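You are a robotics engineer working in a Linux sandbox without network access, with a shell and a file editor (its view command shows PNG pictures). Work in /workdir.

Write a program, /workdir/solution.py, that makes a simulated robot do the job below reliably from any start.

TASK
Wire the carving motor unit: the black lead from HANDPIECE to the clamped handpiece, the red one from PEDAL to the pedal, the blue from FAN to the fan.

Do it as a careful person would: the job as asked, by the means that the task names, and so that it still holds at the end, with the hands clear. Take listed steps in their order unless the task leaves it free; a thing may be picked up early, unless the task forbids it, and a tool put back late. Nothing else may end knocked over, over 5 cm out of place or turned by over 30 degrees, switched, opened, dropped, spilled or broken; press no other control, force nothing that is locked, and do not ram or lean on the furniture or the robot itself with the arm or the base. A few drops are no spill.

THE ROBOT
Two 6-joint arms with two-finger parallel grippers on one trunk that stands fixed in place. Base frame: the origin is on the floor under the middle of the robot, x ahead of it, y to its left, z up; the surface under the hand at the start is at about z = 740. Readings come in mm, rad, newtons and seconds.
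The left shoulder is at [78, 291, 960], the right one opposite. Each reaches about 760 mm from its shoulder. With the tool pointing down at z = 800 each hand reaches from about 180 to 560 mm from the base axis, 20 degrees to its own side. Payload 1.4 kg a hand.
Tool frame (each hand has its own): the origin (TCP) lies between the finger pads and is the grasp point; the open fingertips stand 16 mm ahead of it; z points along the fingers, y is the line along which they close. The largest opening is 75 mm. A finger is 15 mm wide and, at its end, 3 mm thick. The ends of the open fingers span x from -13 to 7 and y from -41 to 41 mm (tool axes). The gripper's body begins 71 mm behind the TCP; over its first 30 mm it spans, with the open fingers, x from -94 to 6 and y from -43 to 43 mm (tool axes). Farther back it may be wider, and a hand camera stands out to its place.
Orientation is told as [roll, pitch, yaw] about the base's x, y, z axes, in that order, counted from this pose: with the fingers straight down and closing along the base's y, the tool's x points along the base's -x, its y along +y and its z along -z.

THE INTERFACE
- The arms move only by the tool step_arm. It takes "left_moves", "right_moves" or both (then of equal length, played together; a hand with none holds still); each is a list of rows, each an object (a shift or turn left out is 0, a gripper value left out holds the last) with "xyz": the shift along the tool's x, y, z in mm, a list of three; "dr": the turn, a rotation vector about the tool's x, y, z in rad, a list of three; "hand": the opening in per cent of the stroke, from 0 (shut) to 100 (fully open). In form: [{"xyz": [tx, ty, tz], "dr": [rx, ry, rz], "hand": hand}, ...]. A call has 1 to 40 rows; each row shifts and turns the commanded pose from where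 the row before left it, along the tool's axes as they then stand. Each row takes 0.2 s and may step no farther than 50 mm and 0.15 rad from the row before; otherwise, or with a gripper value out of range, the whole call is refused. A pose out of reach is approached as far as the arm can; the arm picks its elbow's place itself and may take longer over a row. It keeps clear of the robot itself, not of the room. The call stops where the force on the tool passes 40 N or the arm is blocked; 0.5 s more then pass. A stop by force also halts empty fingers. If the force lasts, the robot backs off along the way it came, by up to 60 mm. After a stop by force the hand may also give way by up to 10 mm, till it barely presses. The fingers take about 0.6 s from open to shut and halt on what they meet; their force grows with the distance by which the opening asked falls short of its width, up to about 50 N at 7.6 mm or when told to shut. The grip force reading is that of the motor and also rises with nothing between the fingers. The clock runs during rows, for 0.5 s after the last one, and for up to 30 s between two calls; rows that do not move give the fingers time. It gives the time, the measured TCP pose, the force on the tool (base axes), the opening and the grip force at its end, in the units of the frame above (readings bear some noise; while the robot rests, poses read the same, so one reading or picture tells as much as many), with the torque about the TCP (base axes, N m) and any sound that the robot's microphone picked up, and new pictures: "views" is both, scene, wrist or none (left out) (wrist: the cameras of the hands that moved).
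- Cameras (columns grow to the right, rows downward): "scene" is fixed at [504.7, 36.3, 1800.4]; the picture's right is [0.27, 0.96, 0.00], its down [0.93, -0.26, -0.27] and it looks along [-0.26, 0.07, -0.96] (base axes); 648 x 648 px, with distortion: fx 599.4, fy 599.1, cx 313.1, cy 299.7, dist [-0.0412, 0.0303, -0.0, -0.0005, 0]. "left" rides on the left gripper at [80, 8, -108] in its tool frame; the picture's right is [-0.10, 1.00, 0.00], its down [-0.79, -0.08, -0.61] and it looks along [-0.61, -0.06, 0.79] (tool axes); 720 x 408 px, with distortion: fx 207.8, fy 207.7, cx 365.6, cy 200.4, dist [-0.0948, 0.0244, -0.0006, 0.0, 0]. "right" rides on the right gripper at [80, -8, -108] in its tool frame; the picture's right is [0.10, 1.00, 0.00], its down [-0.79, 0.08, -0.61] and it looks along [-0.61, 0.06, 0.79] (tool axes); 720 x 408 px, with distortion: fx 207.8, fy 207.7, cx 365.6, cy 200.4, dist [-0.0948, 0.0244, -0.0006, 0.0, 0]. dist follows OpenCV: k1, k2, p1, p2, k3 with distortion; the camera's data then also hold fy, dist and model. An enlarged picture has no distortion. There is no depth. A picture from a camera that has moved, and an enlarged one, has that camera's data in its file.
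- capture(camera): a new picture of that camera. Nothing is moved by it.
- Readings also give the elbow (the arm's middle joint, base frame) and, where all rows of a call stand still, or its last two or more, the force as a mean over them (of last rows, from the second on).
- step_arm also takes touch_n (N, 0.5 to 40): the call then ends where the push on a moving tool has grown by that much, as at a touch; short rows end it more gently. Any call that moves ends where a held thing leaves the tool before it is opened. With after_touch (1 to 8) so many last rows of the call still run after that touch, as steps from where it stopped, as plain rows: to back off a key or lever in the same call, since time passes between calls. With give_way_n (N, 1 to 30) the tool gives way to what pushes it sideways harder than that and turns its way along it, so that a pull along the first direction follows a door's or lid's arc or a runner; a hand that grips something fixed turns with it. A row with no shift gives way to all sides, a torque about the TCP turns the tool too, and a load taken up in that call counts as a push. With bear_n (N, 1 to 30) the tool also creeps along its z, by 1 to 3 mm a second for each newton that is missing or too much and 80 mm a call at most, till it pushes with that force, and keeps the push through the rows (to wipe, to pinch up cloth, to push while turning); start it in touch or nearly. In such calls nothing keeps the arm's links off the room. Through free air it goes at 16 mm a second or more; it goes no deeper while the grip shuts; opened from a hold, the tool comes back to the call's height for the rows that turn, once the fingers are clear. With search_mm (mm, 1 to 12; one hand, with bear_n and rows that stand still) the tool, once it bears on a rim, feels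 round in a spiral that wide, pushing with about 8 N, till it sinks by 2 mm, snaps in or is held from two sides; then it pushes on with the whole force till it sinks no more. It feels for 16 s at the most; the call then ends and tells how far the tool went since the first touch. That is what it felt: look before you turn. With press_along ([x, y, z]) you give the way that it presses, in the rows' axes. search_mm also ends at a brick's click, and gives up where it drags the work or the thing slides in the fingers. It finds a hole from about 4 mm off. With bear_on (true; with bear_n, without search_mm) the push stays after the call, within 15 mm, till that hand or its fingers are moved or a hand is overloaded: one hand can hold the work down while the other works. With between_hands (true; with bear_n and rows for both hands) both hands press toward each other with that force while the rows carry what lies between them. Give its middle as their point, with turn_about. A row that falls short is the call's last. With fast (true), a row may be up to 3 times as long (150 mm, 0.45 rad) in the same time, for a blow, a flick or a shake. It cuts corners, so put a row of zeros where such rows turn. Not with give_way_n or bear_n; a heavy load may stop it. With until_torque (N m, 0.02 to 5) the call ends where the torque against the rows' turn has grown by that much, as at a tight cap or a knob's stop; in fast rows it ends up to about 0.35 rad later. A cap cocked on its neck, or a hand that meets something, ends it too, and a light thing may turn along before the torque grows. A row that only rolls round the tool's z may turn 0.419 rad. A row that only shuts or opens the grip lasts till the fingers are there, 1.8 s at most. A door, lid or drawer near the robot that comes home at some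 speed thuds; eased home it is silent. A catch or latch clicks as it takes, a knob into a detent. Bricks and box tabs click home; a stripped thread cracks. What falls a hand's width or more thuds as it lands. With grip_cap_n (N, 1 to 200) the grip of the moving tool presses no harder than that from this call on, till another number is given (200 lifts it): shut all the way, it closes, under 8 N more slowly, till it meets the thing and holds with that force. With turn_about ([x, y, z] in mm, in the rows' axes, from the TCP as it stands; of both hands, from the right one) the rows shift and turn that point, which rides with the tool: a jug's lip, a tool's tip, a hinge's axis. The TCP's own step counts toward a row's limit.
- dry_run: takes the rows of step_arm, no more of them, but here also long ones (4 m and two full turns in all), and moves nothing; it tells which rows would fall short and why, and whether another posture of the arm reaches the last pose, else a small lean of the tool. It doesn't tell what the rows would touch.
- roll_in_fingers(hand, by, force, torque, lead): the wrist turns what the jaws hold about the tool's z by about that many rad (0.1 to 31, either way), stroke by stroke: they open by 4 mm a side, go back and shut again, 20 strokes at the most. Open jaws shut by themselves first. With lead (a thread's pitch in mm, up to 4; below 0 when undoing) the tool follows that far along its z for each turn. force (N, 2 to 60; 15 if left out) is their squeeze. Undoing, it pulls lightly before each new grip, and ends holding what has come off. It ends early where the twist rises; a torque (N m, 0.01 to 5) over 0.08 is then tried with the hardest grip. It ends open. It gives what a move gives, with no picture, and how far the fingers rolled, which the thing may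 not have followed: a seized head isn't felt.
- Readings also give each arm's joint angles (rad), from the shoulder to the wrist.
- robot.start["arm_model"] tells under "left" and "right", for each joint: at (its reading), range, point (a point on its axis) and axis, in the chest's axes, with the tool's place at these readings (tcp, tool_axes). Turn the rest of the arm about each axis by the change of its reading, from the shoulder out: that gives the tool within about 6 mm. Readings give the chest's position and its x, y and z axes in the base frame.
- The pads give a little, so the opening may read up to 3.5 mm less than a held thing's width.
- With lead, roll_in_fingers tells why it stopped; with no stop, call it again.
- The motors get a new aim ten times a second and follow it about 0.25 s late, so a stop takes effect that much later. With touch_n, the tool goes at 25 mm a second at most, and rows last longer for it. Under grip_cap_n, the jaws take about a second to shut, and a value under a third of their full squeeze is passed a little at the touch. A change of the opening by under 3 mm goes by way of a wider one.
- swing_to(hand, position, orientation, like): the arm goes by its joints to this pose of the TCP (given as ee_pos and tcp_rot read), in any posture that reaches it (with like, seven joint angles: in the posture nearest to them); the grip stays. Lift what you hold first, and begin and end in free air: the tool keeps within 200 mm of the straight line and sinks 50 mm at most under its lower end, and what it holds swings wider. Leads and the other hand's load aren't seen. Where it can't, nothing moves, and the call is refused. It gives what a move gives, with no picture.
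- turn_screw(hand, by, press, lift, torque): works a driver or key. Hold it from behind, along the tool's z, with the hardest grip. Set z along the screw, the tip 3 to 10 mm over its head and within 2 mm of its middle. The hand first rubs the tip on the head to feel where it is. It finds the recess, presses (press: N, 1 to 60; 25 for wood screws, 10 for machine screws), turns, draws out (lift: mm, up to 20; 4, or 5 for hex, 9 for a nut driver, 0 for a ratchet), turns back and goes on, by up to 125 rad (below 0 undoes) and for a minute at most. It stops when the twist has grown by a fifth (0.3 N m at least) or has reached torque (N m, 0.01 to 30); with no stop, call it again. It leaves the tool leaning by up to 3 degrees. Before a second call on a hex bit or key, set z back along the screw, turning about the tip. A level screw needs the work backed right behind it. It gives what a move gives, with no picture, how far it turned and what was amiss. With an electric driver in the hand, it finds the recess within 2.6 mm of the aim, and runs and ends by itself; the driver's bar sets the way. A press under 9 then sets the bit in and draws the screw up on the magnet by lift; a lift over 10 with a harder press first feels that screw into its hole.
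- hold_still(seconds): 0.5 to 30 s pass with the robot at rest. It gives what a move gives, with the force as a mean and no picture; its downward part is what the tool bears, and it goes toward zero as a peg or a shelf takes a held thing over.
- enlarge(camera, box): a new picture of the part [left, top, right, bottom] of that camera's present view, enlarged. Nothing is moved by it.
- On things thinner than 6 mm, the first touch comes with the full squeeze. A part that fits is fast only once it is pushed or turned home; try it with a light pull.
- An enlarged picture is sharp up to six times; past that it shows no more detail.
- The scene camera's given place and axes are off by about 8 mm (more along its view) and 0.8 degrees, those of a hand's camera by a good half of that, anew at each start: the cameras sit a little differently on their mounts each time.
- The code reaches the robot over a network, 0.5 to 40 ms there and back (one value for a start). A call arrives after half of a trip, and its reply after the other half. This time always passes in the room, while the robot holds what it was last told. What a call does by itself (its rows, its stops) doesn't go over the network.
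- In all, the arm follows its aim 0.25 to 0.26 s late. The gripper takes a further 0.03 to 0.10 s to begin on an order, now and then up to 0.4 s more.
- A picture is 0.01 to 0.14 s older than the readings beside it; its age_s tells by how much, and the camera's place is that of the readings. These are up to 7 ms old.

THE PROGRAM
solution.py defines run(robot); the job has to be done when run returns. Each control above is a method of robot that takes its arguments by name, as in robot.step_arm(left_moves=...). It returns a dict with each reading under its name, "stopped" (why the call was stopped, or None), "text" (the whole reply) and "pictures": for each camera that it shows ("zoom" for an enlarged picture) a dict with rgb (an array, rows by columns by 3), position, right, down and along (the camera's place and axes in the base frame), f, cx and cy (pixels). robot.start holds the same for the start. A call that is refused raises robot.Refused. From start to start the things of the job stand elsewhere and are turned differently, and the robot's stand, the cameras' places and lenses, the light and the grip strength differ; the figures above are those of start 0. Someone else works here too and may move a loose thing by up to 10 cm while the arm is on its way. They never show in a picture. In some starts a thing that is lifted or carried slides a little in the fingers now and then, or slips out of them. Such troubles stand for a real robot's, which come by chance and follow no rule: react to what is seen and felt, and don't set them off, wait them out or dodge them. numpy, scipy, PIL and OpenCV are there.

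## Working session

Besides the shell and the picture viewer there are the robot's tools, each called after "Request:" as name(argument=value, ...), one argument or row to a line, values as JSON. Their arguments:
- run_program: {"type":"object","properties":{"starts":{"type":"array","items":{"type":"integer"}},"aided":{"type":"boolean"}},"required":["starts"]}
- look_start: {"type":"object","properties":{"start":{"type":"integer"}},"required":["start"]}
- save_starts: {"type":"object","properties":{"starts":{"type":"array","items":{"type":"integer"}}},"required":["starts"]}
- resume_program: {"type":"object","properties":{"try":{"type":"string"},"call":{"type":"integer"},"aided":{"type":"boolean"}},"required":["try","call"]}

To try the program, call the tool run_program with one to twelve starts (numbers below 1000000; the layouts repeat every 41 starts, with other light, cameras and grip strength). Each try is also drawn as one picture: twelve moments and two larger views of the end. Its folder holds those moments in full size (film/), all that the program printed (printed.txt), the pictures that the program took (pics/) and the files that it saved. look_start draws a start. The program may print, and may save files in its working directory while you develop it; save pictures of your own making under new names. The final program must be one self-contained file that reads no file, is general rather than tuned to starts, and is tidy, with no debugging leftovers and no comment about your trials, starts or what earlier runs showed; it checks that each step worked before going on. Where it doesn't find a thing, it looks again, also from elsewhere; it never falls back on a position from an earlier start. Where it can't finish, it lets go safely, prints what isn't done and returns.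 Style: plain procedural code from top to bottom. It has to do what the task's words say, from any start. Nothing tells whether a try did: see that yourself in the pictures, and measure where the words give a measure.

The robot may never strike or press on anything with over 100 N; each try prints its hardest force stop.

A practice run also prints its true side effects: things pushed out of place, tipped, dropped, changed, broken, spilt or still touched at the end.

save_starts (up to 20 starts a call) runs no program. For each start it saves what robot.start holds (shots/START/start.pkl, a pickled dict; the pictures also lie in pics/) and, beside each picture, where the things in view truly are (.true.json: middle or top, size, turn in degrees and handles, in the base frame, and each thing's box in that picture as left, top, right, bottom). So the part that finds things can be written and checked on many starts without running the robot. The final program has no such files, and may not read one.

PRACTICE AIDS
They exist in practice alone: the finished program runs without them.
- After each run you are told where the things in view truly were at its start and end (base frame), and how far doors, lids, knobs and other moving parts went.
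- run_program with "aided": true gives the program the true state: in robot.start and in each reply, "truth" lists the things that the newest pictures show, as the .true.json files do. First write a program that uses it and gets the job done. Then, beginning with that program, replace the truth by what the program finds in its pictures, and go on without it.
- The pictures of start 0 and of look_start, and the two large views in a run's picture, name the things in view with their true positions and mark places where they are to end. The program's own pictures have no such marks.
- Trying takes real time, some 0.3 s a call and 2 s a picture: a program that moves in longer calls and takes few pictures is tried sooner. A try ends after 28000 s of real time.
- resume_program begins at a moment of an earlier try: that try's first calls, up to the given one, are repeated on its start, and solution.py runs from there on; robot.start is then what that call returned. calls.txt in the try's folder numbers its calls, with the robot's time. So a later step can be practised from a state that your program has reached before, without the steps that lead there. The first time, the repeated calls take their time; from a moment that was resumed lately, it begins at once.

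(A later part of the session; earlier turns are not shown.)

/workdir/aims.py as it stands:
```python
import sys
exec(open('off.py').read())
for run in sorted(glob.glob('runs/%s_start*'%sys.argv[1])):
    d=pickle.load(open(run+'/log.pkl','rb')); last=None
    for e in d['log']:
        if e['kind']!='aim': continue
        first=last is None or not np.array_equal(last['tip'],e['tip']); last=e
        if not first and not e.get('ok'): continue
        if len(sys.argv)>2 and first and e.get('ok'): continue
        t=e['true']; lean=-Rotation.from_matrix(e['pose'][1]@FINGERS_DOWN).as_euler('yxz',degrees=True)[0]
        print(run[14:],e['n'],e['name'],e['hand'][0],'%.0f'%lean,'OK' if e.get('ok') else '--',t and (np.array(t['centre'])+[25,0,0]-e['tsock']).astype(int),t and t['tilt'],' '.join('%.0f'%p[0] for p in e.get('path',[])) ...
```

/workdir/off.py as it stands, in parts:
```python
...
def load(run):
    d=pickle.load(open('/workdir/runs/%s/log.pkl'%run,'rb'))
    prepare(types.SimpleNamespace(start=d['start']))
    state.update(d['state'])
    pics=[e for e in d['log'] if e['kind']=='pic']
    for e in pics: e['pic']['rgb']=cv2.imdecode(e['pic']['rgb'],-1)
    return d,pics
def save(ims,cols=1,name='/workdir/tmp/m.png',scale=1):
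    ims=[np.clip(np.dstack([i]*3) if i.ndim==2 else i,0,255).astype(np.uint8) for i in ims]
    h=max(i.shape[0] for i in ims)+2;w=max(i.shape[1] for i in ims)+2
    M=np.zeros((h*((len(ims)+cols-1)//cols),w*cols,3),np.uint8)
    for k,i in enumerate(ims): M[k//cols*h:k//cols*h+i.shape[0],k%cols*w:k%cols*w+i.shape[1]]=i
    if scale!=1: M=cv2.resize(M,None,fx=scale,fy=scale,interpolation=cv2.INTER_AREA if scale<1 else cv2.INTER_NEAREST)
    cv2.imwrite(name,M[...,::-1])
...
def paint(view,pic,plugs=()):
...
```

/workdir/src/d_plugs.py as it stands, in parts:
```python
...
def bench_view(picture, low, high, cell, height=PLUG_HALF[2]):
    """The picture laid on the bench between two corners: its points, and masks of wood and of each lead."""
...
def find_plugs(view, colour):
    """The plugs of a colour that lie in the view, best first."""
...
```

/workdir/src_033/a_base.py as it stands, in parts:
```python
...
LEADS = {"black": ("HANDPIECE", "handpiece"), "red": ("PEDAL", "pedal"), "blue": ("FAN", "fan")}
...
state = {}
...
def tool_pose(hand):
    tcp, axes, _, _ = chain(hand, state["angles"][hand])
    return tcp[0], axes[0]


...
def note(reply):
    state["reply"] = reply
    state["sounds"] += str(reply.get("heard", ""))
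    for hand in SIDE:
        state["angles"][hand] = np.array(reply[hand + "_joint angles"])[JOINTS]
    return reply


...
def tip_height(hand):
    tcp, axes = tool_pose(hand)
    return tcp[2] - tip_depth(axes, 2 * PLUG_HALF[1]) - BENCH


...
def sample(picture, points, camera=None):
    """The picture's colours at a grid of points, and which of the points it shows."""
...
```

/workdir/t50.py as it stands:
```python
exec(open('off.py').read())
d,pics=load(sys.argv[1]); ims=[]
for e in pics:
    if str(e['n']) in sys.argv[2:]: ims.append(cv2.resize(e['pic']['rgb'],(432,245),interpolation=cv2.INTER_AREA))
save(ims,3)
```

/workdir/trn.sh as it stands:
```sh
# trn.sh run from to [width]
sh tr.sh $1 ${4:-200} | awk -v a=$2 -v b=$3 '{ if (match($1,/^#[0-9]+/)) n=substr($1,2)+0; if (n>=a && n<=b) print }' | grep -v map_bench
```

Request:
run_program(
  starts=[69,110,143,144,145,146,147,148,149,150,152,154],
  aided=true,
)

```text
start 69: the program ran to its end; ended at 645 s after 352 calls; force stops 0; side effects: none; picture: runs/036_start69/film.png
truly, at the start (base frame, mm): red lead middle [357.0, -86.0, 743.0]; red plug middle [412.0, 137.0, 747.0], turned 66.0 degrees; red plug middle [305.0, -310.0, 747.0], turned 73.0 degrees; blue lead middle [384.0, 143.0, 744.0]; blue plug middle [364.0, 371.0, 747.0], turned 130.0 degrees; blue plug middle [380.0, -85.0, 747.0], turned -52.0 degrees; black lead middle [374.0, 120.0, 744.0]; black plug middle [407.0, 343.0, 747.0], turned -11.0 degrees; black plug middle [312.0, -99.0, 747.0], turned -80.0 degrees; clamped handpiece middle [505.0, -150.0, 772.0], turned -90.0 degrees; carving motor unit middle [521.0, 60.0, 800.0], turned -90.0 degrees; speed pedal middle [517.0, -290.0, 765.0], turned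 -90.0 degrees; dust fan middle [529.0, 320.0, 837.0], turned -90.0 degrees
truly, at the end (base frame, mm): red lead middle [335.0, -158.0, 757.0]; red plug middle [443.0, -18.0, 779.0], turned 11.0 degrees; red plug middle [434.0, -290.0, 762.0], turned -175.0 degrees; blue lead middle [332.0, 219.0, 761.0]; blue plug middle [458.0, 285.0, 771.0], turned -16.0 degrees; blue plug middle [443.0, 138.0, 778.0], turned -3.0 degrees; black lead middle [316.0, -41.0, 760.0]; black plug middle [444.0, 60.0, 779.0], turned -90.0 degrees; black plug middle [410.0, -149.0, 785.0], turned -71.0 degrees; gold ball burr middle [325.0, 545.0, 770.0], turned -90.0 degrees; blue taper burr middle [325.0, 585.0, 771.0], turned -90.0 degrees; ribbed lock ring middle [170.0, 550.0, 755.0], turned -90.0 degrees; burr block middle [325.0, 585.0, 750.0], turned -90.0 degrees; collet spindle middle [325.0, 625.0, 789.0], turned -90.0 degrees; dust fan middle [529.0, 320.0, 837.0], turned -90.0 degrees; pierced panel middle [360.0, -700.0, 794.0], turned 0.0 degrees
t=645 maps 8 presses [1, 1, 2, 1, 1, 1]
real 1252 s, cpu 31 s, pics 67

start 110: the program ran to its end; ended at 663 s after 351 calls; force stops 0; side effects: none; picture: runs/036_start110/film.png
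truly, at the start (base frame, mm): red lead middle [357.0, -87.0, 743.0]; red plug middle [412.0, 136.0, 747.0], turned 66.0 degrees; red plug middle [305.0, -310.0, 747.0], turned 73.0 degrees; blue lead middle [384.0, 143.0, 744.0]; blue plug middle [364.0, 371.0, 747.0], turned 130.0 degrees; blue plug middle [380.0, -85.0, 747.0], turned -52.0 degrees; black lead middle [374.0, 120.0, 744.0]; black plug middle [407.0, 343.0, 747.0], turned -11.0 degrees; black plug middle [311.0, -99.0, 747.0], turned -80.0 degrees; carving motor unit middle [521.0, 60.0, 800.0], turned -90.0 degrees; dust fan middle [529.0, 320.0, 837.0], turned -90.0 degrees; clamped handpiece middle [504.0, -150.0, 772.0], turned -90.0 degrees; speed pedal middle [516.0, -290.0, 765.0], turned -90.0 degrees
truly, at the end (base frame, mm): red lead middle [336.0, -155.0, 758.0]; red plug middle [444.0, -18.0, 780.0], turned -79.0 degrees; red plug middle [434.0, -290.0, 762.0], turned -165.0 degrees; blue lead middle [332.0, 219.0, 762.0]; blue plug middle [459.0, 285.0, 772.0], turned -57.0 degrees; blue plug middle [443.0, 138.0, 778.0], turned -2.0 degrees; black lead middle [316.0, -41.0, 761.0]; black plug middle [443.0, 60.0, 779.0], turned -91.0 degrees; black plug middle [410.0, -149.0, 785.0], turned -45.0 degrees; gold ball burr middle [325.0, 545.0, 770.0], turned -90.0 degrees; blue taper burr middle [325.0, 585.0, 771.0], turned -90.0 degrees; ribbed lock ring middle [170.0, 550.0, 755.0], turned -90.0 degrees; burr block middle [325.0, 585.0, 750.0], turned -90.0 degrees; collet spindle middle [325.0, 625.0, 789.0], turned -90.0 degrees; dust fan middle [529.0, 320.0, 837.0], turned -90.0 degrees; pierced panel middle [360.0, -700.0, 794.0], turned 0.0 degrees
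t=663 maps 9 presses [1, 1, 1, 1, 1, 1]
real 1328 s, cpu 35 s, pics 72

start 143: the program ran to its end; ended at 659 s after 350 calls; force stops 0; side effects: none; picture: runs/036_start143/film.png
truly, at the start (base frame, mm): red lead middle [365.0, 8.0, 743.0]; red plug middle [365.0, 238.0, 747.0], turned 69.0 degrees; red plug middle [366.0, -222.0, 747.0], turned 66.0 degrees; blue lead middle [392.0, 116.0, 743.0]; blue plug middle [401.0, 346.0, 747.0], turned -142.0 degrees; blue plug middle [382.0, -114.0, 747.0], turned 98.0 degrees; black lead middle [284.0, 90.0, 743.0]; black plug middle [277.0, 320.0, 747.0], turned 95.0 degrees; black plug middle [292.0, -140.0, 747.0], turned 39.0 degrees; clamped handpiece middle [505.0, -150.0, 772.0], turned -90.0 degrees; speed pedal middle [517.0, -290.0, 765.0], turned -90.0 degrees; carving motor unit middle [521.0, 60.0, 800.0], turned -90.0 degrees; dust fan middle [529.0, 320.0, 837.0], turned -90.0 degrees
truly, at the end (base frame, mm): red lead middle [335.0, -156.0, 761.0]; red plug middle [444.0, -18.0, 780.0], turned -130.0 degrees; red plug middle [434.0, -290.0, 762.0], turned -178.0 degrees; blue lead middle [332.0, 217.0, 760.0]; blue plug middle [458.0, 285.0, 771.0], turned -12.0 degrees; blue plug middle [443.0, 138.0, 780.0], turned 10.0 degrees; black lead middle [317.0, -55.0, 763.0]; black plug middle [444.0, 60.0, 780.0], turned -90.0 degrees; black plug middle [410.0, -149.0, 785.0], turned -48.0 degrees; gold ball burr middle [325.0, 545.0, 770.0], turned -90.0 degrees; blue taper burr middle [325.0, 585.0, 771.0], turned -90.0 degrees; ribbed lock ring middle [170.0, 550.0, 755.0], turned -90.0 degrees; burr block middle [325.0, 585.0, 750.0], turned -90.0 degrees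; collet spindle middle [325.0, 625.0, 789.0], turned -90.0 degrees; dust fan middle [529.0, 320.0, 837.0], turned -90.0 degrees; nose tip middle [200.0, 625.0, 745.0], turned -90.0 degrees
t=659 maps 8 presses [1, 1, 1, 1, 1, 1]
real 1281 s, cpu 36 s, pics 70

start 144: the program ran to its end; ended at 703 s after 371 calls; force stops 0; side effects: none; picture: runs/036_start144/film.png
truly, at the start (base frame, mm): red lead middle [513.0, -160.0, 743.0]; red plug middle [504.0, 70.0, 747.0], turned 7.0 degrees; red plug middle [523.0, -389.0, 747.0], turned 24.0 degrees; blue lead middle [468.0, 3.0, 743.0]; blue plug middle [464.0, 233.0, 747.0], turned 104.0 degrees; blue plug middle [471.0, -226.0, 747.0], turned 119.0 degrees; black lead middle [376.0, -95.0, 743.0]; black plug middle [378.0, 135.0, 747.0], turned 92.0 degrees; black plug middle [373.0, -325.0, 747.0], turned 36.0 degrees; clamped handpiece middle [604.0, -200.0, 772.0], turned -90.0 degrees; speed pedal middle [616.0, -340.0, 765.0], turned -90.0 degrees; carving motor unit middle [621.0, 10.0, 800.0], turned -90.0 degrees
truly, at the end (base frame, mm): red lead middle [436.0, -207.0, 759.0]; red plug middle [545.0, -68.0, 780.0], turned -90.0 degrees; red plug middle [534.0, -340.0, 762.0], turned 175.0 degrees; blue lead middle [433.0, 170.0, 763.0]; blue plug middle [559.0, 235.0, 772.0], turned -85.0 degrees; blue plug middle [544.0, 88.0, 778.0], turned 1.0 degrees; black lead middle [415.0, -92.0, 762.0]; black plug middle [545.0, 10.0, 780.0], turned -90.0 degrees; black plug middle [510.0, -200.0, 785.0], turned -68.0 degrees; ribbed lock ring middle [270.0, 500.0, 755.0], turned -90.0 degrees; gold ball burr middle [425.0, 495.0, 770.0], turned -90.0 degrees; blue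 taper burr middle [425.0, 535.0, 771.0], turned -90.0 degrees; nose tip middle [300.0, 575.0, 745.0], turned -90.0 degrees; drive coupling middle [200.0, 580.0, 750.0], turned -90.0 degrees; collet spindle middle [425.0, 575.0, 789.0], turned -90.0 degrees; burr block middle [425.0, 535.0, 750.0], turned -90.0 degrees
t=703 maps 8 presses [1, 1, 1, 3, 1, 1]
real 1384 s, cpu 33 s, pics 68

start 145: the program ran to its end; ended at 584 s after 307 calls; force stops 0; side effects: none; picture: runs/036_start145/film.png
truly, at the start (base frame, mm): red lead middle [312.0, 20.0, 743.0]; red plug middle [334.0, 248.0, 747.0], turned -1.0 degrees; red plug middle [290.0, -209.0, 747.0], turned 16.0 degrees; blue lead middle [371.0, 294.0, 743.0]; blue plug middle [343.0, 522.0, 747.0], turned 110.0 degrees; blue plug middle [400.0, 66.0, 747.0], turned 125.0 degrees; black lead middle [413.0, 20.0, 743.0]; black plug middle [411.0, 249.0, 747.0], turned 93.0 degrees; black plug middle [414.0, -210.0, 747.0], turned 37.0 degrees; carving motor unit middle [521.0, 160.0, 800.0], turned -90.0 degrees; clamped handpiece middle [505.0, -50.0, 772.0], turned -90.0 degrees; speed pedal middle [517.0, -190.0, 765.0], turned -90.0 degrees; dust fan middle [529.0, 420.0, 837.0], turned -90.0 degrees
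truly, at the end (base frame, mm): red lead middle [334.0, -55.0, 759.0]; red plug middle [443.0, 82.0, 780.0], turned -90.0 degrees; red plug middle [434.0, -188.0, 764.0], turned 44.0 degrees; blue lead middle [332.0, 318.0, 761.0]; blue plug middle [458.0, 384.0, 771.0], turned -12.0 degrees; blue plug middle [443.0, 238.0, 778.0], turned -9.0 degrees; black lead middle [317.0, 68.0, 765.0]; black plug middle [444.0, 160.0, 780.0], turned -80.0 degrees; black plug middle [410.0, -51.0, 784.0], turned -23.0 degrees; pierced panel middle [360.0, -600.0, 794.0], turned 0.0 degrees; lantern post middle [243.0, -650.0, 810.0], turned 0.0 degrees; pierced panel middle [360.0, -630.0, 794.0], turned 0.0 degrees; lantern post middle [197.0, -650.0, 810.0], turned 0.0 degrees; dust fan middle [529.0, 420.0, 837.0], turned -90.0 degrees; gold ball burr middle [325.0, 645.0, 770.0], turned -90.0 degrees; pierced panel middle [360.0, -660.0, 794.0], turned 0.0 degrees
t=584 maps 8 presses [1, 1, 1, 1, 1, 1]
real 1152 s, cpu 29 s, pics 62

start 146: the program ran to its end; ended at 617 s after 333 calls; force stops 0; side effects: none; picture: runs/036_start146/film.png
truly, at the start (base frame, mm): red lead middle [433.0, -146.0, 744.0]; red plug middle [403.0, 81.0, 747.0], turned -59.0 degrees; red plug middle [467.0, -373.0, 747.0], turned -156.0 degrees; blue lead middle [436.0, -78.0, 744.0]; blue plug middle [453.0, 149.0, 747.0], turned 6.0 degrees; blue plug middle [393.0, -295.0, 748.0], turned -128.0 degrees; black lead middle [450.0, 14.0, 743.0]; black plug middle [479.0, 240.0, 747.0], turned -86.0 degrees; black plug middle [424.0, -212.0, 747.0], turned -180.0 degrees; gold ball burr middle [375.0, 445.0, 770.0], turned -90.0 degrees; blue taper burr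 middle [375.0, 485.0, 771.0], turned -90.0 degrees; ribbed lock ring middle [220.0, 450.0, 755.0], turned -90.0 degrees; collet spindle middle [375.0, 525.0, 789.0], turned -90.0 degrees; burr block middle [375.0, 485.0, 750.0], turned -90.0 degrees; nose tip middle [250.0, 525.0, 745.0], turned -90.0 degrees; drive coupling middle [150.0, 530.0, 750.0], turned -90.0 degrees
truly, at the end (base frame, mm): red lead middle [385.0, -260.0, 757.0]; red plug middle [493.0, -118.0, 779.0], turned -89.0 degrees; red plug middle [484.0, -390.0, 762.0], turned 174.0 degrees; blue lead middle [382.0, 119.0, 764.0]; blue plug middle [509.0, 185.0, 772.0], turned 164.0 degrees; blue plug middle [493.0, 38.0, 779.0], turned 9.0 degrees; black lead middle [366.0, -140.0, 759.0]; black plug middle [494.0, -40.0, 780.0], turned 39.0 degrees; black plug middle [460.0, -250.0, 785.0], turned 9.0 degrees; gold ball burr middle [375.0, 445.0, 770.0], turned -90.0 degrees; ribbed lock ring middle [220.0, 450.0, 755.0], turned -90.0 degrees; blue taper burr middle [375.0, 485.0, 771.0], turned -90.0 degrees; collet spindle middle [375.0, 525.0, 789.0], turned -90.0 degrees; nose tip middle [250.0, 525.0, 745.0], turned -90.0 degrees; burr block middle [375.0, 485.0, 750.0], turned -90.0 degrees; speed pedal middle [567.0, -390.0, 765.0], turned -90.0 degrees
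t=617 maps 8 presses [1, 1, 1, 1, 1, 1]
real 1275 s, cpu 30 s, pics 66

start 147: the program ran to its end; ended at 695 s after 375 calls; force stops 0; side effects: none; picture: runs/036_start147/film.png
truly, at the start (base frame, mm): red lead middle [375.0, -92.0, 743.0]; red plug middle [425.0, 131.0, 747.0], turned -116.0 degrees; red plug middle [323.0, -314.0, 747.0], turned -78.0 degrees; blue lead middle [398.0, 166.0, 744.0]; blue plug middle [392.0, 395.0, 747.0], turned -121.0 degrees; blue plug middle [429.0, -59.0, 748.0], turned -80.0 degrees; black lead middle [362.0, 32.0, 744.0]; black plug middle [344.0, 260.0, 747.0], turned -74.0 degrees; black plug middle [398.0, -192.0, 747.0], turned -71.0 degrees; gold ball burr middle [325.0, 545.0, 770.0], turned -90.0 degrees; blue taper burr middle [325.0, 585.0, 771.0], turned -90.0 degrees; ribbed lock ring middle [170.0, 550.0, 755.0], turned -90.0 degrees; collet spindle middle [325.0, 625.0, 789.0], turned -90.0 degrees; burr block middle [325.0, 585.0, 750.0], turned -90.0 degrees; nose tip middle [200.0, 625.0, 745.0], turned -90.0 degrees; clamped handpiece middle [505.0, -150.0, 772.0], turned -90.0 degrees
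truly, at the end (base frame, mm): red lead middle [335.0, -157.0, 759.0]; red plug middle [444.0, -18.0, 780.0], turned -90.0 degrees; red plug middle [435.0, -290.0, 764.0], turned 4.0 degrees; blue lead middle [332.0, 219.0, 763.0]; blue plug middle [459.0, 285.0, 772.0], turned -41.0 degrees; blue plug middle [444.0, 138.0, 780.0], turned -2.0 degrees; black lead middle [315.0, -42.0, 761.0]; black plug middle [444.0, 60.0, 780.0], turned -90.0 degrees; black plug middle [410.0, -150.0, 785.0], turned -49.0 degrees; gold ball burr middle [325.0, 545.0, 770.0], turned -90.0 degrees; blue taper burr middle [325.0, 585.0, 771.0], turned -90.0 degrees; ribbed lock ring middle [170.0, 550.0, 755.0], turned -90.0 degrees; burr block middle [325.0, 585.0, 750.0], turned -90.0 degrees; collet spindle middle [325.0, 625.0, 789.0], turned -90.0 degrees; dust fan middle [529.0, 320.0, 837.0], turned -90.0 degrees; pierced panel middle [360.0, -700.0, 794.0], turned 0.0 degrees
t=695 maps 8 presses [1, 5, 1, 1, 1, 1]
real 1308 s, cpu 31 s, pics 72

start 148: the program ran to its end; ended at 646 s after 360 calls; force stops 0; side effects: none; picture: runs/036_start148/film.png
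truly, at the start (base frame, mm): red lead middle [364.0, -11.0, 743.0]; red plug middle [337.0, 217.0, 747.0], turned 11.0 degrees; red plug middle [390.0, -239.0, 747.0], turned 28.0 degrees; blue lead middle [421.0, 198.0, 743.0]; blue plug middle [429.0, 427.0, 747.0], turned 101.0 degrees; blue plug middle [414.0, -32.0, 747.0], turned 116.0 degrees; black lead middle [277.0, -59.0, 743.0]; black plug middle [275.0, 171.0, 747.0], turned 93.0 degrees; black plug middle [279.0, -289.0, 747.0], turned 37.0 degrees; clamped handpiece middle [505.0, -150.0, 772.0], turned -90.0 degrees; carving motor unit middle [521.0, 60.0, 800.0], turned -90.0 degrees; speed pedal middle [517.0, -290.0, 765.0], turned -90.0 degrees; dust fan middle [529.0, 320.0, 837.0], turned -90.0 degrees
truly, at the end (base frame, mm): red lead middle [335.0, -158.0, 757.0]; red plug middle [444.0, -18.0, 779.0], turned -89.0 degrees; red plug middle [435.0, -290.0, 763.0], turned -171.0 degrees; blue lead middle [332.0, 218.0, 763.0]; blue plug middle [459.0, 285.0, 772.0], turned -13.0 degrees; blue plug middle [444.0, 138.0, 779.0], turned 15.0 degrees; black lead middle [316.0, -45.0, 758.0]; black plug middle [444.0, 60.0, 779.0], turned -13.0 degrees; black plug middle [411.0, -150.0, 785.0], turned 145.0 degrees; gold ball burr middle [325.0, 545.0, 770.0], turned -90.0 degrees; blue taper burr middle [325.0, 585.0, 771.0], turned -90.0 degrees; burr block middle [325.0, 585.0, 750.0], turned -90.0 degrees; collet spindle middle [325.0, 625.0, 789.0], turned -90.0 degrees; dust fan middle [529.0, 320.0, 837.0], turned -90.0 degrees; speed pedal middle [518.0, -290.0, 765.0], turned -90.0 degrees; pierced panel middle [360.0, -700.0, 794.0], turned 0.0 degrees
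t=646 maps 8 presses [2, 1, 2, 1, 1, 1]
real 1286 s, cpu 29 s, pics 66

start 149: the program ran to its end; ended at 600 s after 314 calls; force stops 0; side effects: none; picture: runs/036_start149/film.png
truly, at the start (base frame, mm): red lead middle [417.0, -185.0, 743.0]; red plug middle [448.0, 41.0, 747.0], turned 82.0 degrees; red plug middle [388.0, -412.0, 747.0], turned -80.0 degrees; blue lead middle [392.0, 141.0, 746.0]; blue plug middle [362.0, 365.0, 747.0], turned 67.0 degrees; blue plug middle [478.0, -57.0, 748.0], turned -46.0 degrees; black lead middle [413.0, -17.0, 744.0]; black plug middle [371.0, 207.0, 747.0], turned 101.0 degrees; black plug middle [451.0, -241.0, 748.0], turned -77.0 degrees; clamped handpiece middle [554.0, -200.0, 772.0], turned -90.0 degrees; speed pedal middle [566.0, -340.0, 765.0], turned -90.0 degrees; carving motor unit middle [571.0, 10.0, 800.0], turned -90.0 degrees; dust fan middle [579.0, 270.0, 837.0], turned -90.0 degrees
truly, at the end (base frame, mm): red lead middle [386.0, -205.0, 757.0]; red plug middle [494.0, -68.0, 780.0], turned -98.0 degrees; red plug middle [484.0, -340.0, 762.0], turned -176.0 degrees; blue lead middle [383.0, 170.0, 764.0]; blue plug middle [509.0, 235.0, 772.0], turned -14.0 degrees; blue plug middle [494.0, 88.0, 780.0], turned -14.0 degrees; black lead middle [366.0, -91.0, 761.0]; black plug middle [494.0, 10.0, 779.0], turned -90.0 degrees; black plug middle [460.0, -200.0, 785.0], turned -27.0 degrees; gold ball burr middle [375.0, 495.0, 770.0], turned -90.0 degrees; ribbed lock ring middle [220.0, 500.0, 755.0], turned -90.0 degrees; blue taper burr middle [375.0, 535.0, 771.0], turned -90.0 degrees; collet spindle middle [375.0, 575.0, 789.0], turned -90.0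 degrees; burr block middle [375.0, 535.0, 750.0], turned -90.0 degrees; speed pedal middle [567.0, -340.0, 765.0], turned -90.0 degrees; dust fan middle [579.0, 270.0, 837.0], turned -90.0 degrees
t=600 maps 8 presses [1, 1, 1, 1, 1, 1]
real 1203 s, cpu 30 s, pics 64

start 150: the program ran to its end; ended at 692 s after 367 calls; force stops 0; side effects: none; picture: runs/036_start150/film.png
truly, at the start (base frame, mm): red lead middle [520.0, -125.0, 743.0]; red plug middle [524.0, 105.0, 747.0], turned 3.0 degrees; red plug middle [516.0, -355.0, 747.0], turned 20.0 degrees; blue lead middle [482.0, 9.0, 743.0]; blue plug middle [469.0, 239.0, 747.0], turned 106.0 degrees; blue plug middle [495.0, -220.0, 747.0], turned 121.0 degrees; black lead middle [434.0, 12.0, 743.0]; black plug middle [414.0, 241.0, 747.0], turned 98.0 degrees; black plug middle [453.0, -217.0, 747.0], turned 42.0 degrees; clamped handpiece middle [604.0, -200.0, 772.0], turned -90.0 degrees; speed pedal middle [616.0, -340.0, 765.0], turned -90.0 degrees; carving motor unit middle [621.0, 10.0, 800.0], turned -90.0 degrees
truly, at the end (base frame, mm): red lead middle [436.0, -205.0, 759.0]; red plug middle [544.0, -68.0, 780.0], turned -139.0 degrees; red plug middle [535.0, -340.0, 764.0], turned -60.0 degrees; blue lead middle [432.0, 168.0, 763.0]; blue plug middle [559.0, 235.0, 772.0], turned -13.0 degrees; blue plug middle [543.0, 88.0, 779.0], turned 0.0 degrees; black lead middle [415.0, -92.0, 761.0]; black plug middle [544.0, 10.0, 780.0], turned -90.0 degrees; black plug middle [510.0, -200.0, 785.0], turned -31.0 degrees; ribbed lock ring middle [270.0, 500.0, 755.0], turned -90.0 degrees; gold ball burr middle [425.0, 495.0, 770.0], turned -90.0 degrees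; nose tip middle [300.0, 575.0, 745.0], turned -90.0 degrees; blue taper burr middle [425.0, 535.0, 771.0], turned -90.0 degrees; collet spindle middle [425.0, 575.0, 789.0], turned -90.0 degrees; burr block middle [425.0, 535.0, 750.0], turned -90.0 degrees; speed pedal middle [617.0, -340.0, 765.0], turned -90.0 degrees
t=692 maps 9 presses [2, 1, 1, 1, 1, 1]
real 1301 s, cpu 37 s, pics 73

start 152: the program ran to its end; ended at 806 s after 422 calls; force stops 0; side effects: none; picture: runs/036_start152/film.png
truly, at the start (base frame, mm): red lead middle [376.0, -7.0, 743.0]; red plug middle [372.0, 221.0, 747.0], turned -48.0 degrees; red plug middle [385.0, -235.0, 747.0], turned -67.0 degrees; blue lead middle [382.0, 121.0, 745.0]; blue plug middle [404.0, 348.0, 747.0], turned -176.0 degrees; blue plug middle [382.0, -106.0, 749.0], turned 6.0 degrees; black lead middle [316.0, -43.0, 743.0]; black plug middle [320.0, 187.0, 747.0], turned 92.0 degrees; black plug middle [311.0, -272.0, 747.0], turned 36.0 degrees; gold ball burr middle [325.0, 545.0, 770.0], turned -90.0 degrees; blue taper burr middle [325.0, 585.0, 771.0], turned -90.0 degrees; ribbed lock ring middle [170.0, 550.0, 755.0], turned -90.0 degrees; collet spindle middle [325.0, 625.0, 789.0], turned -90.0 degrees; burr block middle [325.0, 585.0, 750.0], turned -90.0 degrees; nose tip middle [200.0, 625.0, 745.0], turned -90.0 degrees; dust fan middle [529.0, 320.0, 837.0], turned -90.0 degrees
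truly, at the end (base frame, mm): red lead middle [335.0, -157.0, 758.0]; red plug middle [443.0, -18.0, 780.0], turned -90.0 degrees; red plug middle [434.0, -290.0, 762.0], turned -161.0 degrees; blue lead middle [333.0, 221.0, 763.0]; blue plug middle [458.0, 286.0, 772.0], turned -3.0 degrees; blue plug middle [443.0, 138.0, 779.0], turned 20.0 degrees; black lead middle [315.0, -43.0, 762.0]; black plug middle [443.0, 60.0, 780.0], turned -90.0 degrees; black plug middle [410.0, -150.0, 785.0], turned -37.0 degrees; gold ball burr middle [325.0, 545.0, 770.0], turned -90.0 degrees; blue taper burr middle [325.0, 585.0, 771.0], turned -90.0 degrees; ribbed lock ring middle [170.0, 550.0, 755.0], turned -90.0 degrees; burr block middle [325.0, 585.0, 750.0], turned -90.0 degrees; collet spindle middle [325.0, 625.0, 789.0], turned -90.0 degrees; dust fan middle [529.0, 320.0, 837.0], turned -90.0 degrees; nose tip middle [200.0, 625.0, 745.0], turned -90.0 degrees
t=806 maps 13 presses [1, 1, 1, 2, 1, 1]
real 1428 s, cpu 47 s, pics 86

start 154: the program ran to its end; ended at 645 s after 352 calls; force stops 0; side effects: none; picture: runs/036_start154/film.png
truly, at the start (base frame, mm): red lead middle [457.0, -189.0, 743.0]; red plug middle [462.0, 40.0, 747.0], turned 3.0 degrees; red plug middle [451.0, -419.0, 747.0], turned 20.0 degrees; blue lead middle [448.0, 62.0, 743.0]; blue plug middle [469.0, 290.0, 747.0], turned 98.0 degrees; blue plug middle [427.0, -167.0, 747.0], turned 113.0 degrees; black lead middle [369.0, 81.0, 743.0]; black plug middle [392.0, 309.0, 747.0], turned 87.0 degrees; black plug middle [345.0, -148.0, 747.0], turned 31.0 degrees; clamped handpiece middle [554.0, -200.0, 772.0], turned -90.0 degrees; speed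 pedal middle [566.0, -340.0, 765.0], turned -90.0 degrees; carving motor unit middle [571.0, 10.0, 800.0], turned -90.0 degrees; dust fan middle [579.0, 270.0, 837.0], turned -90.0 degrees
truly, at the end (base frame, mm): red lead middle [386.0, -204.0, 757.0]; red plug middle [494.0, -68.0, 780.0], turned -142.0 degrees; red plug middle [484.0, -339.0, 763.0], turned -175.0 degrees; blue lead middle [382.0, 169.0, 762.0]; blue plug middle [507.0, 235.0, 771.0], turned -25.0 degrees; blue plug middle [494.0, 88.0, 779.0], turned 22.0 degrees; black lead middle [366.0, -82.0, 763.0]; black plug middle [494.0, 10.0, 780.0], turned -53.0 degrees; black plug middle [460.0, -200.0, 785.0], turned -90.0 degrees; gold ball burr middle [375.0, 495.0, 770.0], turned -90.0 degrees; ribbed lock ring middle [220.0, 500.0, 755.0], turned -90.0 degrees; blue taper burr middle [375.0, 535.0, 771.0], turned -90.0 degrees; collet spindle middle [375.0, 575.0, 789.0], turned -90.0 degrees; burr block middle [375.0, 535.0, 750.0], turned -90.0 degrees; drive coupling middle [150.0, 580.0, 750.0], turned -90.0 degrees; speed pedal middle [567.0, -339.0, 765.0], turned -90.0 degrees
t=645 maps 8 presses [1, 1, 1, 3, 1, 1]
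real 1307 s, cpu 29 s, pics 64
```

```bash
cd /workdir && python chk.py 036 | cut -c1-200; python t42.py 036 2>&1 | tail -15 | cut -c1-250; grep -E "next_socket|plan_shift|pick\(|straddle.*None|hoist|sight_socket" runs/036_start152/trace.txt | cut -c1-190
```

```text
110 28 maps 9 shift 4 miss 1 nopress 0   d44/e103 d44/e103 d44/e103 e101 e101 e101 H[-2 -5] P[ -4 -20] F[-30   6]
143 20 maps 8 shift 5 miss 0 nopress 0   d107/e124 d107/e124 d107/e120 e120 e120 H[-18  14] P[-20 -29] F[-20   8]
144 21 maps 8 shift 3 miss 0 nopress 0   d154/e114 d154/e114 d154/e114 e114 e114 H[  3 -11] P[ -2 -18] F[-10   4]
145 22 maps 8 shift 1 miss 0 nopress 0   d46/e99 d46/e99 d46/e99 e99 e99 h[ -3 -18] P[-2 14] F[-17   4]
146 23 maps 8 shift 3 miss 0 nopress 0   d98/e88 d98/e81 d98/e81 e67 e77 h[39 32] P[ -7 -15] F[-25   4]
147 24 maps 8 shift 4 miss 0 nopress 0   d76/e145 d76/e145 d76/e145 e133 e133 H[10 -1] P[  6 -21] F[-15  -1]
148 25 maps 8 shift 2 miss 0 nopress 0   d99/e176 d99/e176 d99/e176 e176 e176 h[19  6] P[ 19 -22] F[-6  4]
149 26 maps 8 shift 2 miss 0 nopress 0   d84/e58 d84/e58 d84/e58 e73 e73 H[ -6 -26] P[ -8 -17] F[-22   5]
150 27 maps 9 shift 5 miss 0 nopress 0   d163/e116 d163/e116 d163/e116 d140/e116 e112 e112 H[-3 -9] P[-7 -1] F[-20   7]
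152 29 maps 13 shift 6 miss 2 nopress 0 {'pop': 1, 'unplug': 1}  d122/e132 d122/e132 d122/e132 e139 e139 e139 e139 e139 e127 e127 H[  5 -30] P[  0 -13] P[ 0 -7] F[-23   0]
154 31 maps 8 shift 1 miss 0 nopress 0   d149/e125 d149/e125 d149/e125 e115 e115 h[ 9 16] P[-13  -8] F[-16   8]
69 28 maps 8 shift 3 miss 0 nopress 0   d46/e105 d46/e105 d46/e105 e84 e84 H[2 0] P[40  8] F[-29   1]
('left', 'HANDPIECE') 10 [-6.7 -5.4 -4.7 -4.6]
('left', 'PEDAL') 1 [-5.7 -5.7 -5.7 -5.7]
('left', 'fan') 12 [-4.8 -3.8 -3.5 -3.1]
('left', 'handpiece') 4 [-9.9 -9.5 -8.9 -8.8]
('left', 'pedal') 1 [-9.3 -9.3 -9.3 -9.3]
('right', 'HANDPIECE') 2 [-9.9 -9.3 -8.8 -8.7]
('right', 'PEDAL') 11 [-6.7 -5.7 -4.7 -4.5]
('right', 'handpiece') 8 [-7.5 -4.6 -4.2 -3.5]
('right', 'pedal') 12 [-5.4 -2.3 -1.1 -0.9]
handpiece [{-1.5: 3, -0.5: 9}, {-1.5: 1, -0.5: 11}]
HANDPIECE [{-1.5: 1, -0.5: 8, 0.5: 3}, {-0.5: 7, 0.5: 5}]
pedal [{-1.0: 7, 0.0: 5, 1.0: 1}, {-1.0: 3, 0.0: 9, 1.0: 1}]
PEDAL [{-1.5: 2, -0.5: 5, 0.5: 5}, {-1.5: 2, -0.5: 5, 0.5: 5}]
fan [{-1.0: 1, 0.0: 4, 1.0: 7}, {-1.0: 1, 0.0: 4, 1.0: 7}]
FAN [{-1.5: 2, -0.5: 9, 0.5: 1}, {-1.5: 2, -0.5: 9, 0.5: 1}]
#60 t=93 next_socket() -> handpiece
#70 t=110 pick() -> ([-6.9  0.  17.2], [-0.9 -0.   0.5])
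#75 t=158 hoist(handpiece) -> None
#79 t=162 sight_socket(right, handpiece) -> [ 428.9 -151.9  785.6]
#101 t=191 next_socket() -> HANDPIECE
#112 t=211 pick() -> ([-0.6  0.  18. ], [-0.7 -0.   0.7])
#116 t=216 sight_socket(left, HANDPIECE) -> [465.8  60.1 780.6]
#137 t=245 next_socket() -> pedal
#147 t=263 pick() -> ([-9.8  0.  18.3], [-0.9 -0.   0.5])
#152 t=312 hoist(pedal) -> None
#156 t=316 sight_socket(right, pedal) -> [ 452.9 -294.2  765.1]
#181 t=348 next_socket() -> PEDAL
#181 t=348 plan_shift(PEDAL) -> ({hand:left,lean:45,ahead:6.50,roll:0,flip:0,lift:4.00}, {colour:red,score:0.77,middle:[434.6 -67.9 747.5],yaw:7.50})
#188 t=363 pick() -> ([ 3.6 -0.  14.8], [-0.7 -0.   0.7])
#197 t=376 next_socket() -> PEDAL
#210 t=396 pick() -> ([-4.3  0.  18.2], [-0.7  0.   0.7])
#212 t=398 sight_socket(right, PEDAL) -> [466.9 -15.5 781.2]
#218 t=406 next_socket() -> PEDAL
#218 t=406 plan_shift(PEDAL) -> ({hand:right,lean:45,ahead:-2.50,roll:24,flip:0,lift:5.50}, {colour:red,score:0.55,middle:[416.7 -20.8 747.5],yaw:-4.50})
#221 t=415 pick() -> None
#225 t=420 next_socket() -> PEDAL
#225 t=420 plan_shift(PEDAL) -> ({hand:left,lean:45,ahead:-2.50,roll:24,flip:180,lift:1.00}, {colour:red,score:0.55,middle:[305.7  56.6 747.5],yaw:129.00})
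#228 t=429 pick() -> None
#232 t=435 next_socket() -> PEDAL
#243 t=496 hoist(pedal) -> None
#247 t=501 sight_socket(right, pedal) -> [ 453.3 -296.   764. ]
#271 t=533 next_socket() -> PEDAL
#271 t=533 plan_shift(PEDAL) -> ({hand:left,lean:15,ahead:3.50,roll:0,flip:0,lift:4.00}, {colour:red,score:0.85,middle:[336.2 -34.1 747.5],yaw:40.50})
#278 t=548 pick() -> ([ 1.4  0.  15.1], [-1.  -0.   0.3])
#293 t=574 pick() -> ([-2.3 -0.  17.3], [-0.7 -0.   0.7])
#297 t=578 sight_socket(right, PEDAL) -> [465.2 -19.9 781.3]
#320 t=612 next_socket() -> fan
#320 t=612 plan_shift(fan) -> ({hand:left,lean:30,ahead:5.00,roll:-12,flip:0,lift:2.50}, {colour:blue,score:0.75,middle:[402.4 334.1 747.5],yaw:54.00})
#328 t=629 pick() -> ([ 2.3  0.  15.8], [-0.9  0.   0.5])
#342 t=649 pick() -> ([-2.9 -0.  18.8], [-0.7 -0.   0.7])
#347 t=696 hoist(fan) -> None
#351 t=700 sight_socket(left, fan) -> [478.1 287.5 772.6]
#373 t=730 next_socket() -> FAN
#373 t=730 plan_shift(FAN) -> ({hand:left,lean:15,ahead:3.50,roll:0,flip:0,lift:4.00}, {colour:blue,score:0.80,middle:[332.1 159.  747.5],yaw:-72.00})
#380 t=745 pick() -> ([ 2.  -0.  13.8], [-1.   0.   0.3])
#394 t=765 pick() -> ([-3.1  0.  18.2], [-0.7  0.   0.7])
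#398 t=770 sight_socket(left, FAN) -> [463.7 138.3 780.8]
#420 t=800 next_socket() -> None
```

```bash
cd /workdir && grep -E "sight_socket|true tip|path" runs/036_start147/trace.txt | head -16 | cut -c1-220; echo; grep -E "sight_socket|true tip|path|heard" runs/036_start154/trace.txt | cut -c1-240 | sed -n 9,28p; python aims.py 036 | tail -12 | cut -c1-200
```

```text
#80 t=166 sight_socket(left, handpiece) -> [ 425.1 -145.3  786.8]
      true tip [-6.5  1.   0. ] 92 model [-6.9  2.3  0.5]
      path -1.1,-1,3 1.1,-3,5 1.0,-3,5 1.3,-3,5 2.3,-2,5 0.7,-4,4
      true tip [-5.5  0.   7. ] 93 model [-6.7  1.1  6.5]
      true tip [-7.5  1.  -3. ] 92 model [-7.   2.  -1.8]
      true tip [-8.5  4.   2. ] 92 model [-8.9  5.7  3.1]
      true tip [-6.5  1.  -3. ] 93 model [-7.2  1.9 -2.3]
      path -2.8,0,2 0.3,1,3 1.8,-1,1 1.7,-1,1 2.4,-1,1 4.6,-0,2 8.2,2,2 12.1,3,3 16.7,4,4* 11.5,-1,2 7.9,-4,1 16.7,5,3 11.8,-1,2
#145 t=268 sight_socket(left, HANDPIECE) -> [459.9  65.2 780.2]
      true tip [-2.5  1.   0. ] 91 model [-8.2  2.3  0.3]
      path -5.1,1,-2 -3.3,0,-2 -2.7,1,-2 -1.3,1,-1 0.7,1,-0 3.7,2,1 8.0,3,1* 4.3,0,-1 2.5,-2,-2 7.8,3,1 4.4,0,-1
#194 t=381 sight_socket(right, pedal) -> [ 447.8 -285.9  764.8]
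      true tip [-7.5 -1.   2. ] 94 model [-3.7  0.4  1.3]
      path -2.3,-0,2 -1.0,-0,1 2.0,1,2 4.5,1,2 4.8,0,0 4.7,0,-1 5.6,1,-0 7.0,-0,1 9.2,0,2 10.5,-1,3 10.1,1,-2 10.7,1,-2 11.1,1,-2 15.0,0,1* 14.2,0,-2 12.8,1,-3 15.2,1,-1 13.9,1,-3
#251 t=471 sight_socket(right, PEDAL) -> [460.5 -13.1 781.3]
      true tip [-6.5  0.   1. ] 92 model [-5.6 -0.9  1.9]

#153 t=317 sight_socket(right, pedal) -> [ 501.1 -345.4  764.4]
      true tip [-7.5 -2.   1. ] 97 model [-5.1 -0.6  0.3]
      path -1.1,-0,3 -0.7,-0,1 2.6,-1,2 4.0,-1,1 3.2,-0,-0 5.0,0,1 5.6,-0,2 7.8,1,3 8.7,0,3 9.3,-0,3 9.9,0,3 9.3,2,-3 12.0,3,2 10.1,3,-2
      true tip [-7.5 -5.   2. ] 98 model [-4.5 -3.6  2.1]
      path -2.7,1,1 0.6,1,2 2.4,1,2 2.6,1,-0 2.6,1,-1 3.6,1,-0 4.9,2,1 7.1,2,2 8.4,2,2 5.1,1,-1 9.6,1,4 10.0,2,2 4.5,1,-3 1.2,1,-6
      true tip [-4.5  1.   0. ] 98 model [-2.2  2.1  0.6]
   #209 396.8 ['heard: snap', 'stopped in row 4 (right hand): the arm was blocked; the commanded pose is now the measured one']
      path -1.8,0,0 0.5,-0,1 3.1,-0,2 3.9,-1,1 4.8,-1,-0 5.4,-1,-2 6.6,-0,-1 8.1,-0,0 9.1,-0,1 9.2,1,0 9.1,-1,-3 9.9,-1,-2 14.7,1,1 13.3,-1,-3* 13.2,-1,-3 12.7,-0,-4 14.6,-0,-2 13.6,-0,-3
#238 t=440 sight_socket(right, PEDAL) -> [514.8 -70.9 781.1]
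      true tip [-4.5  0.   2. ] 90 model [-7.4 -0.8  1.2]
   #249 454.2 ['heard: snap']
      path -1.9,0,2 -1.2,1,1 -0.3,-1,-1 -0.5,-0,-1 1.4,-1,-0 3.7,-2,-1 6.8,-4,0 11.5,-4,1* 7.7,-0,-2 6.4,2,-2 11.5,-4,1 7.8,-1,-2
#289 t=554 sight_socket(left, fan) -> [526.6 234.5 773. ]
      true tip [-7.5  0.   1. ] 96 model [-6.7  2.   1.9]
   #303 571.9 ['heard: snap']
      path -2.0,0,1 0.9,1,1 1.4,0,-1 2.2,1,-3 3.4,1,-3 3.9,0,-4 4.4,1,-3 7.4,1,-1 9.0,1,-0 9.6,1,-1 13.6,2,1* 9.2,0,-3 8.9,-1,-2 12.4,2,-0 9.9,-0,-2
#327 t=607 sight_socket(left, FAN) -> [512.5  87.  780. ]
      true tip [-6.5 -1.   1. ] 93 model [-6.5  2.   1.3]
   #340 625.3 ['heard: snap']
      path -2.3,-0,2 -0.2,-1,2 0.9,-1,-1 1.6,1,-2 2.4,1,-2 3.4,2,-1 5.6,2,-0 8.5,2,0 13.1,3,1* 9.7,1,-1 8.0,-2,-2 12.9,3,-0 9.7,0,-1
154 156 pedal r 38 -- [-7 -2  1] 97 -1 -1 3 4 3 5 6 8 9 9 10 9 12 10 [3. 3.]
154 194 pedal r 39 OK [-4  1  0] 98 -2 0 3 4 5 5 7 8 9 9 9 10 15 13 13 13 15 14 [1. 4.]
154 240 PEDAL r 46 OK [-4  0  2] 90 -2 -1 -0 -0 1 4 7 12 8 6 12 8 [4. 2.]
154 291 fan l 51 OK [-7  0  1] 96 -2 1 1 2 3 4 4 7 9 10 14 9 9 12 10 [2. 4.]
154 330 FAN l 47 OK [-6 -1  1] 93 -2 -0 1 2 2 3 6 8 13 10 8 13 10 [3. 2.]
69 85 handpiece l 38 OK [-5  2 -2] 92 -3 -1 1 2 2 5 8 12 17 11 7 17 11 [3. 3.]
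69 133 HANDPIECE l 46 OK [-1  0  2] 91 -3 -3 -3 -2 1 3 5 9 4 3 8 4 [2. 2.]
69 184 pedal r 29 OK [-5 -2  1] 93 -3 1 3 3 4 4 7 11 13 13 13 12 16 13 [1. 3.]
69 225 PEDAL r 46 -- [-6 -1  0] 92 -1 -1 -1 -0 0 2 3 3 3 4 5 6 -0 [4. 3.]
69 242 PEDAL r 46 OK [-5 -2  3] 92 -2 0 0 0 1 3 4 4 9 12 7 6 12 7 [4. 3.]
69 293 fan l 50 OK [-4  0  2] 93 -1 -0 -1 1 2 2 3 6 7 11 8 7 11 8 [2. 2.]
69 330 FAN l 47 OK [-4 -1  2] 93 -2 -0 0 0 1 2 5 7 11 8 7 11 8 [1. 2.]
```

```bash
cd /workdir && sh trn.sh 036_start152 194 233 | cut -c1-200; python t50.py 036_start152 200 212 215 217 220 227; python - <<'EOF'
exec(open('/workdir/off.py').read())
d,pics=load('036_start152')
print([(e['n'],e['by'][:5]) for e in pics if 190<e['n']<235])
for e in d['log']:
    if e['kind']=='call' and 208<=e['n']<=214 and e['name']=='step_arm':
        r=e['reply']; state['errors']=e['errors']; note(r); print(e['n'],e['stack'][-5:-3],len(e['args'].get('right_moves',[])),tool_pose('right')[0],round(tip_height('right'),1),r['right_contact_force'],r['right_finger_gap'],r['stopped'])
EOF
```

```text
#197 t=376 next_socket() -> PEDAL
#200 t=382 look_near(right) -> {red,0.56,[416.7 -75.7],yaw:4.50}
 true [428.0, -74.0, 749.0] 85 err [-11.3 -1.7 -1.5]
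#202 t=384 look_near(right) -> {red,0.58,[419.7 -75.2],yaw:4.50}
 true [428.0, -74.0, 749.0] 85 err [-8.3 -1.2 -1.5]
#208 t=393 straddle() -> [417.6 -75.5 748.5]
#209 t=394 set_gap(right) -> 13.30
 pose ([401.9 -77.2 758.7], att[-44. 0. 4.]) tip z 2.3
#210 t=396 pick() -> ([-4.3 0. 18.2], [-0.7 0. 0.7])
 grasp ['right', 44, 15, 0, 0, 0]
#212 t=398 sight_socket(right, PEDAL) -> [466.9 -15.5 781.2]
#213 t=400 set_gap(right) -> 28
 pose ([404.3 3.9 819.9], att[-46. -2. -1.]) tip z 63.5
#218 t=406 next_socket() -> PEDAL
#218 t=406 plan_shift(PEDAL) -> ({right,lean:45,ahead:-2.50,roll:24,flip:0,lift:5.50}, {red,0.55,[416.7 -20.8],yaw:-4.50})
#221 t=415 look_near(right) -> None
 true [439.0, -68.0, 756.0] 95 err None
#221 t=415 pick() -> None
 grasp ['right', 45, -2.5, 24, 0, 5.5]
#225 t=420 next_socket() -> PEDAL
#225 t=420 plan_shift(PEDAL) -> ({left,lean:45,ahead:-2.50,roll:24,flip:180,lift:1}, {red,0.55,[305.7 56.6],yaw:129})
#228 t=429 look_near(left) -> None
 true [439.0, -68.0, 756.0] 95 err None
#228 t=429 pick() -> None
 grasp ['left', 45, -2.5, 24, 180, 1.0]
#232 t=435 next_socket() -> PEDAL
[(193, 'look_'), (195, 'map_b'), (197, 'map_b'), (200, 'look_'), (202, 'look_'), (212, 'sight'), (216, 'map_b'), (218, 'map_b'), (221, 'look_'), (223, 'map_b'), (225, 'map_b'), (228, 'look_'), (230, 'map_b'), (232, 'map_b')]
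208 ['straddle', 'follow'] 9 [401.  -77.  758.9] 2.5 [-1.4, -1.1, 4.5] 28.0 None
209 ['pick', 'seize'] 3 [401.9 -77.2 758.7] 2.3 [-0.7, -0.6, 3.7] 13.3 None
210 ['move', 'follow'] 6 [405.2 -75.9 788.5] 32.1 [0.5, 0.4, -3.6] 13.3 None
211 ['travel', 'follow'] 8 [407.2 -44.9 812.2] 54.7 [-2.0, -11.9, 0.9] 7.0 None
213 ['connect', 'let_go'] 3 [404.3   3.9 819.9] 63.5 [-1.7, -1.5, 0.9] 28.0 None
214 ['move', 'follow'] 5 [386.    9.6 816.9] 60.6 [2.2, 3.8, -1.8] 28.0 None
```

View /workdir/tmp/m.png

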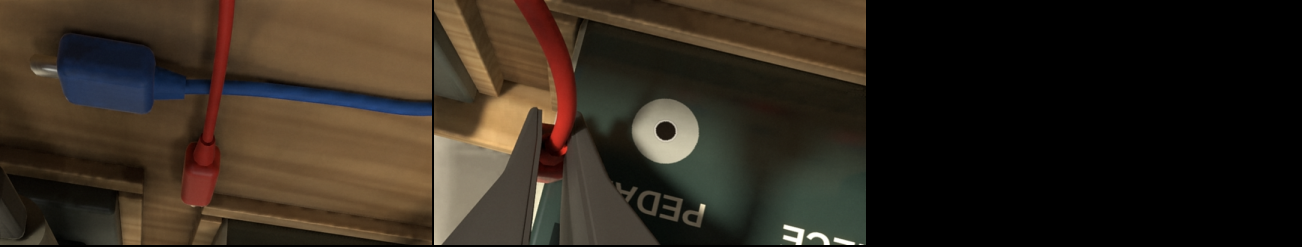

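```bash
cd /workdir && cat > t52.py <<'EOF'
exec(open('off.py').read())
ims=[]
for a in sys.argv[1:]:
    run,ns=a.split(':'); d,pics=load(run)
    for e in pics:
        if str(e['n']) in ns.split(','):
            state.update(errors=e['errors'],sockets=e['sockets'],plugged=e['plugged']); mid=np.mean(e['points'],0)
            v=bench_view(e['pic'],mid-90,mid+90,.5); P=[p for c in LEADS for p in find_plugs(v,c)]
            print(e['n'],[(p['colour'],round(float(p['score']),2),p['middle'][:2]) for p in P])
            ims+=[sample(e['pic'],v['points'])[0][::-1,::-1][70:290,70:290]*1.3,paint(v,e['pic'],P)[70:290,70:290]]
save(ims,6)
EOF
python t52.py 036_start152:200,202,221
```

```text
200 [('red', 0.56, array([416.7, -75.7])), ('blue', 0.89, array([ 394.2, -112.2]))]
202 [('red', 0.58, array([419.7, -75.2])), ('blue', 0.85, array([ 395.7, -112.2]))]
221 [('blue', 0.76, array([ 396.6, -115. ]))]
```

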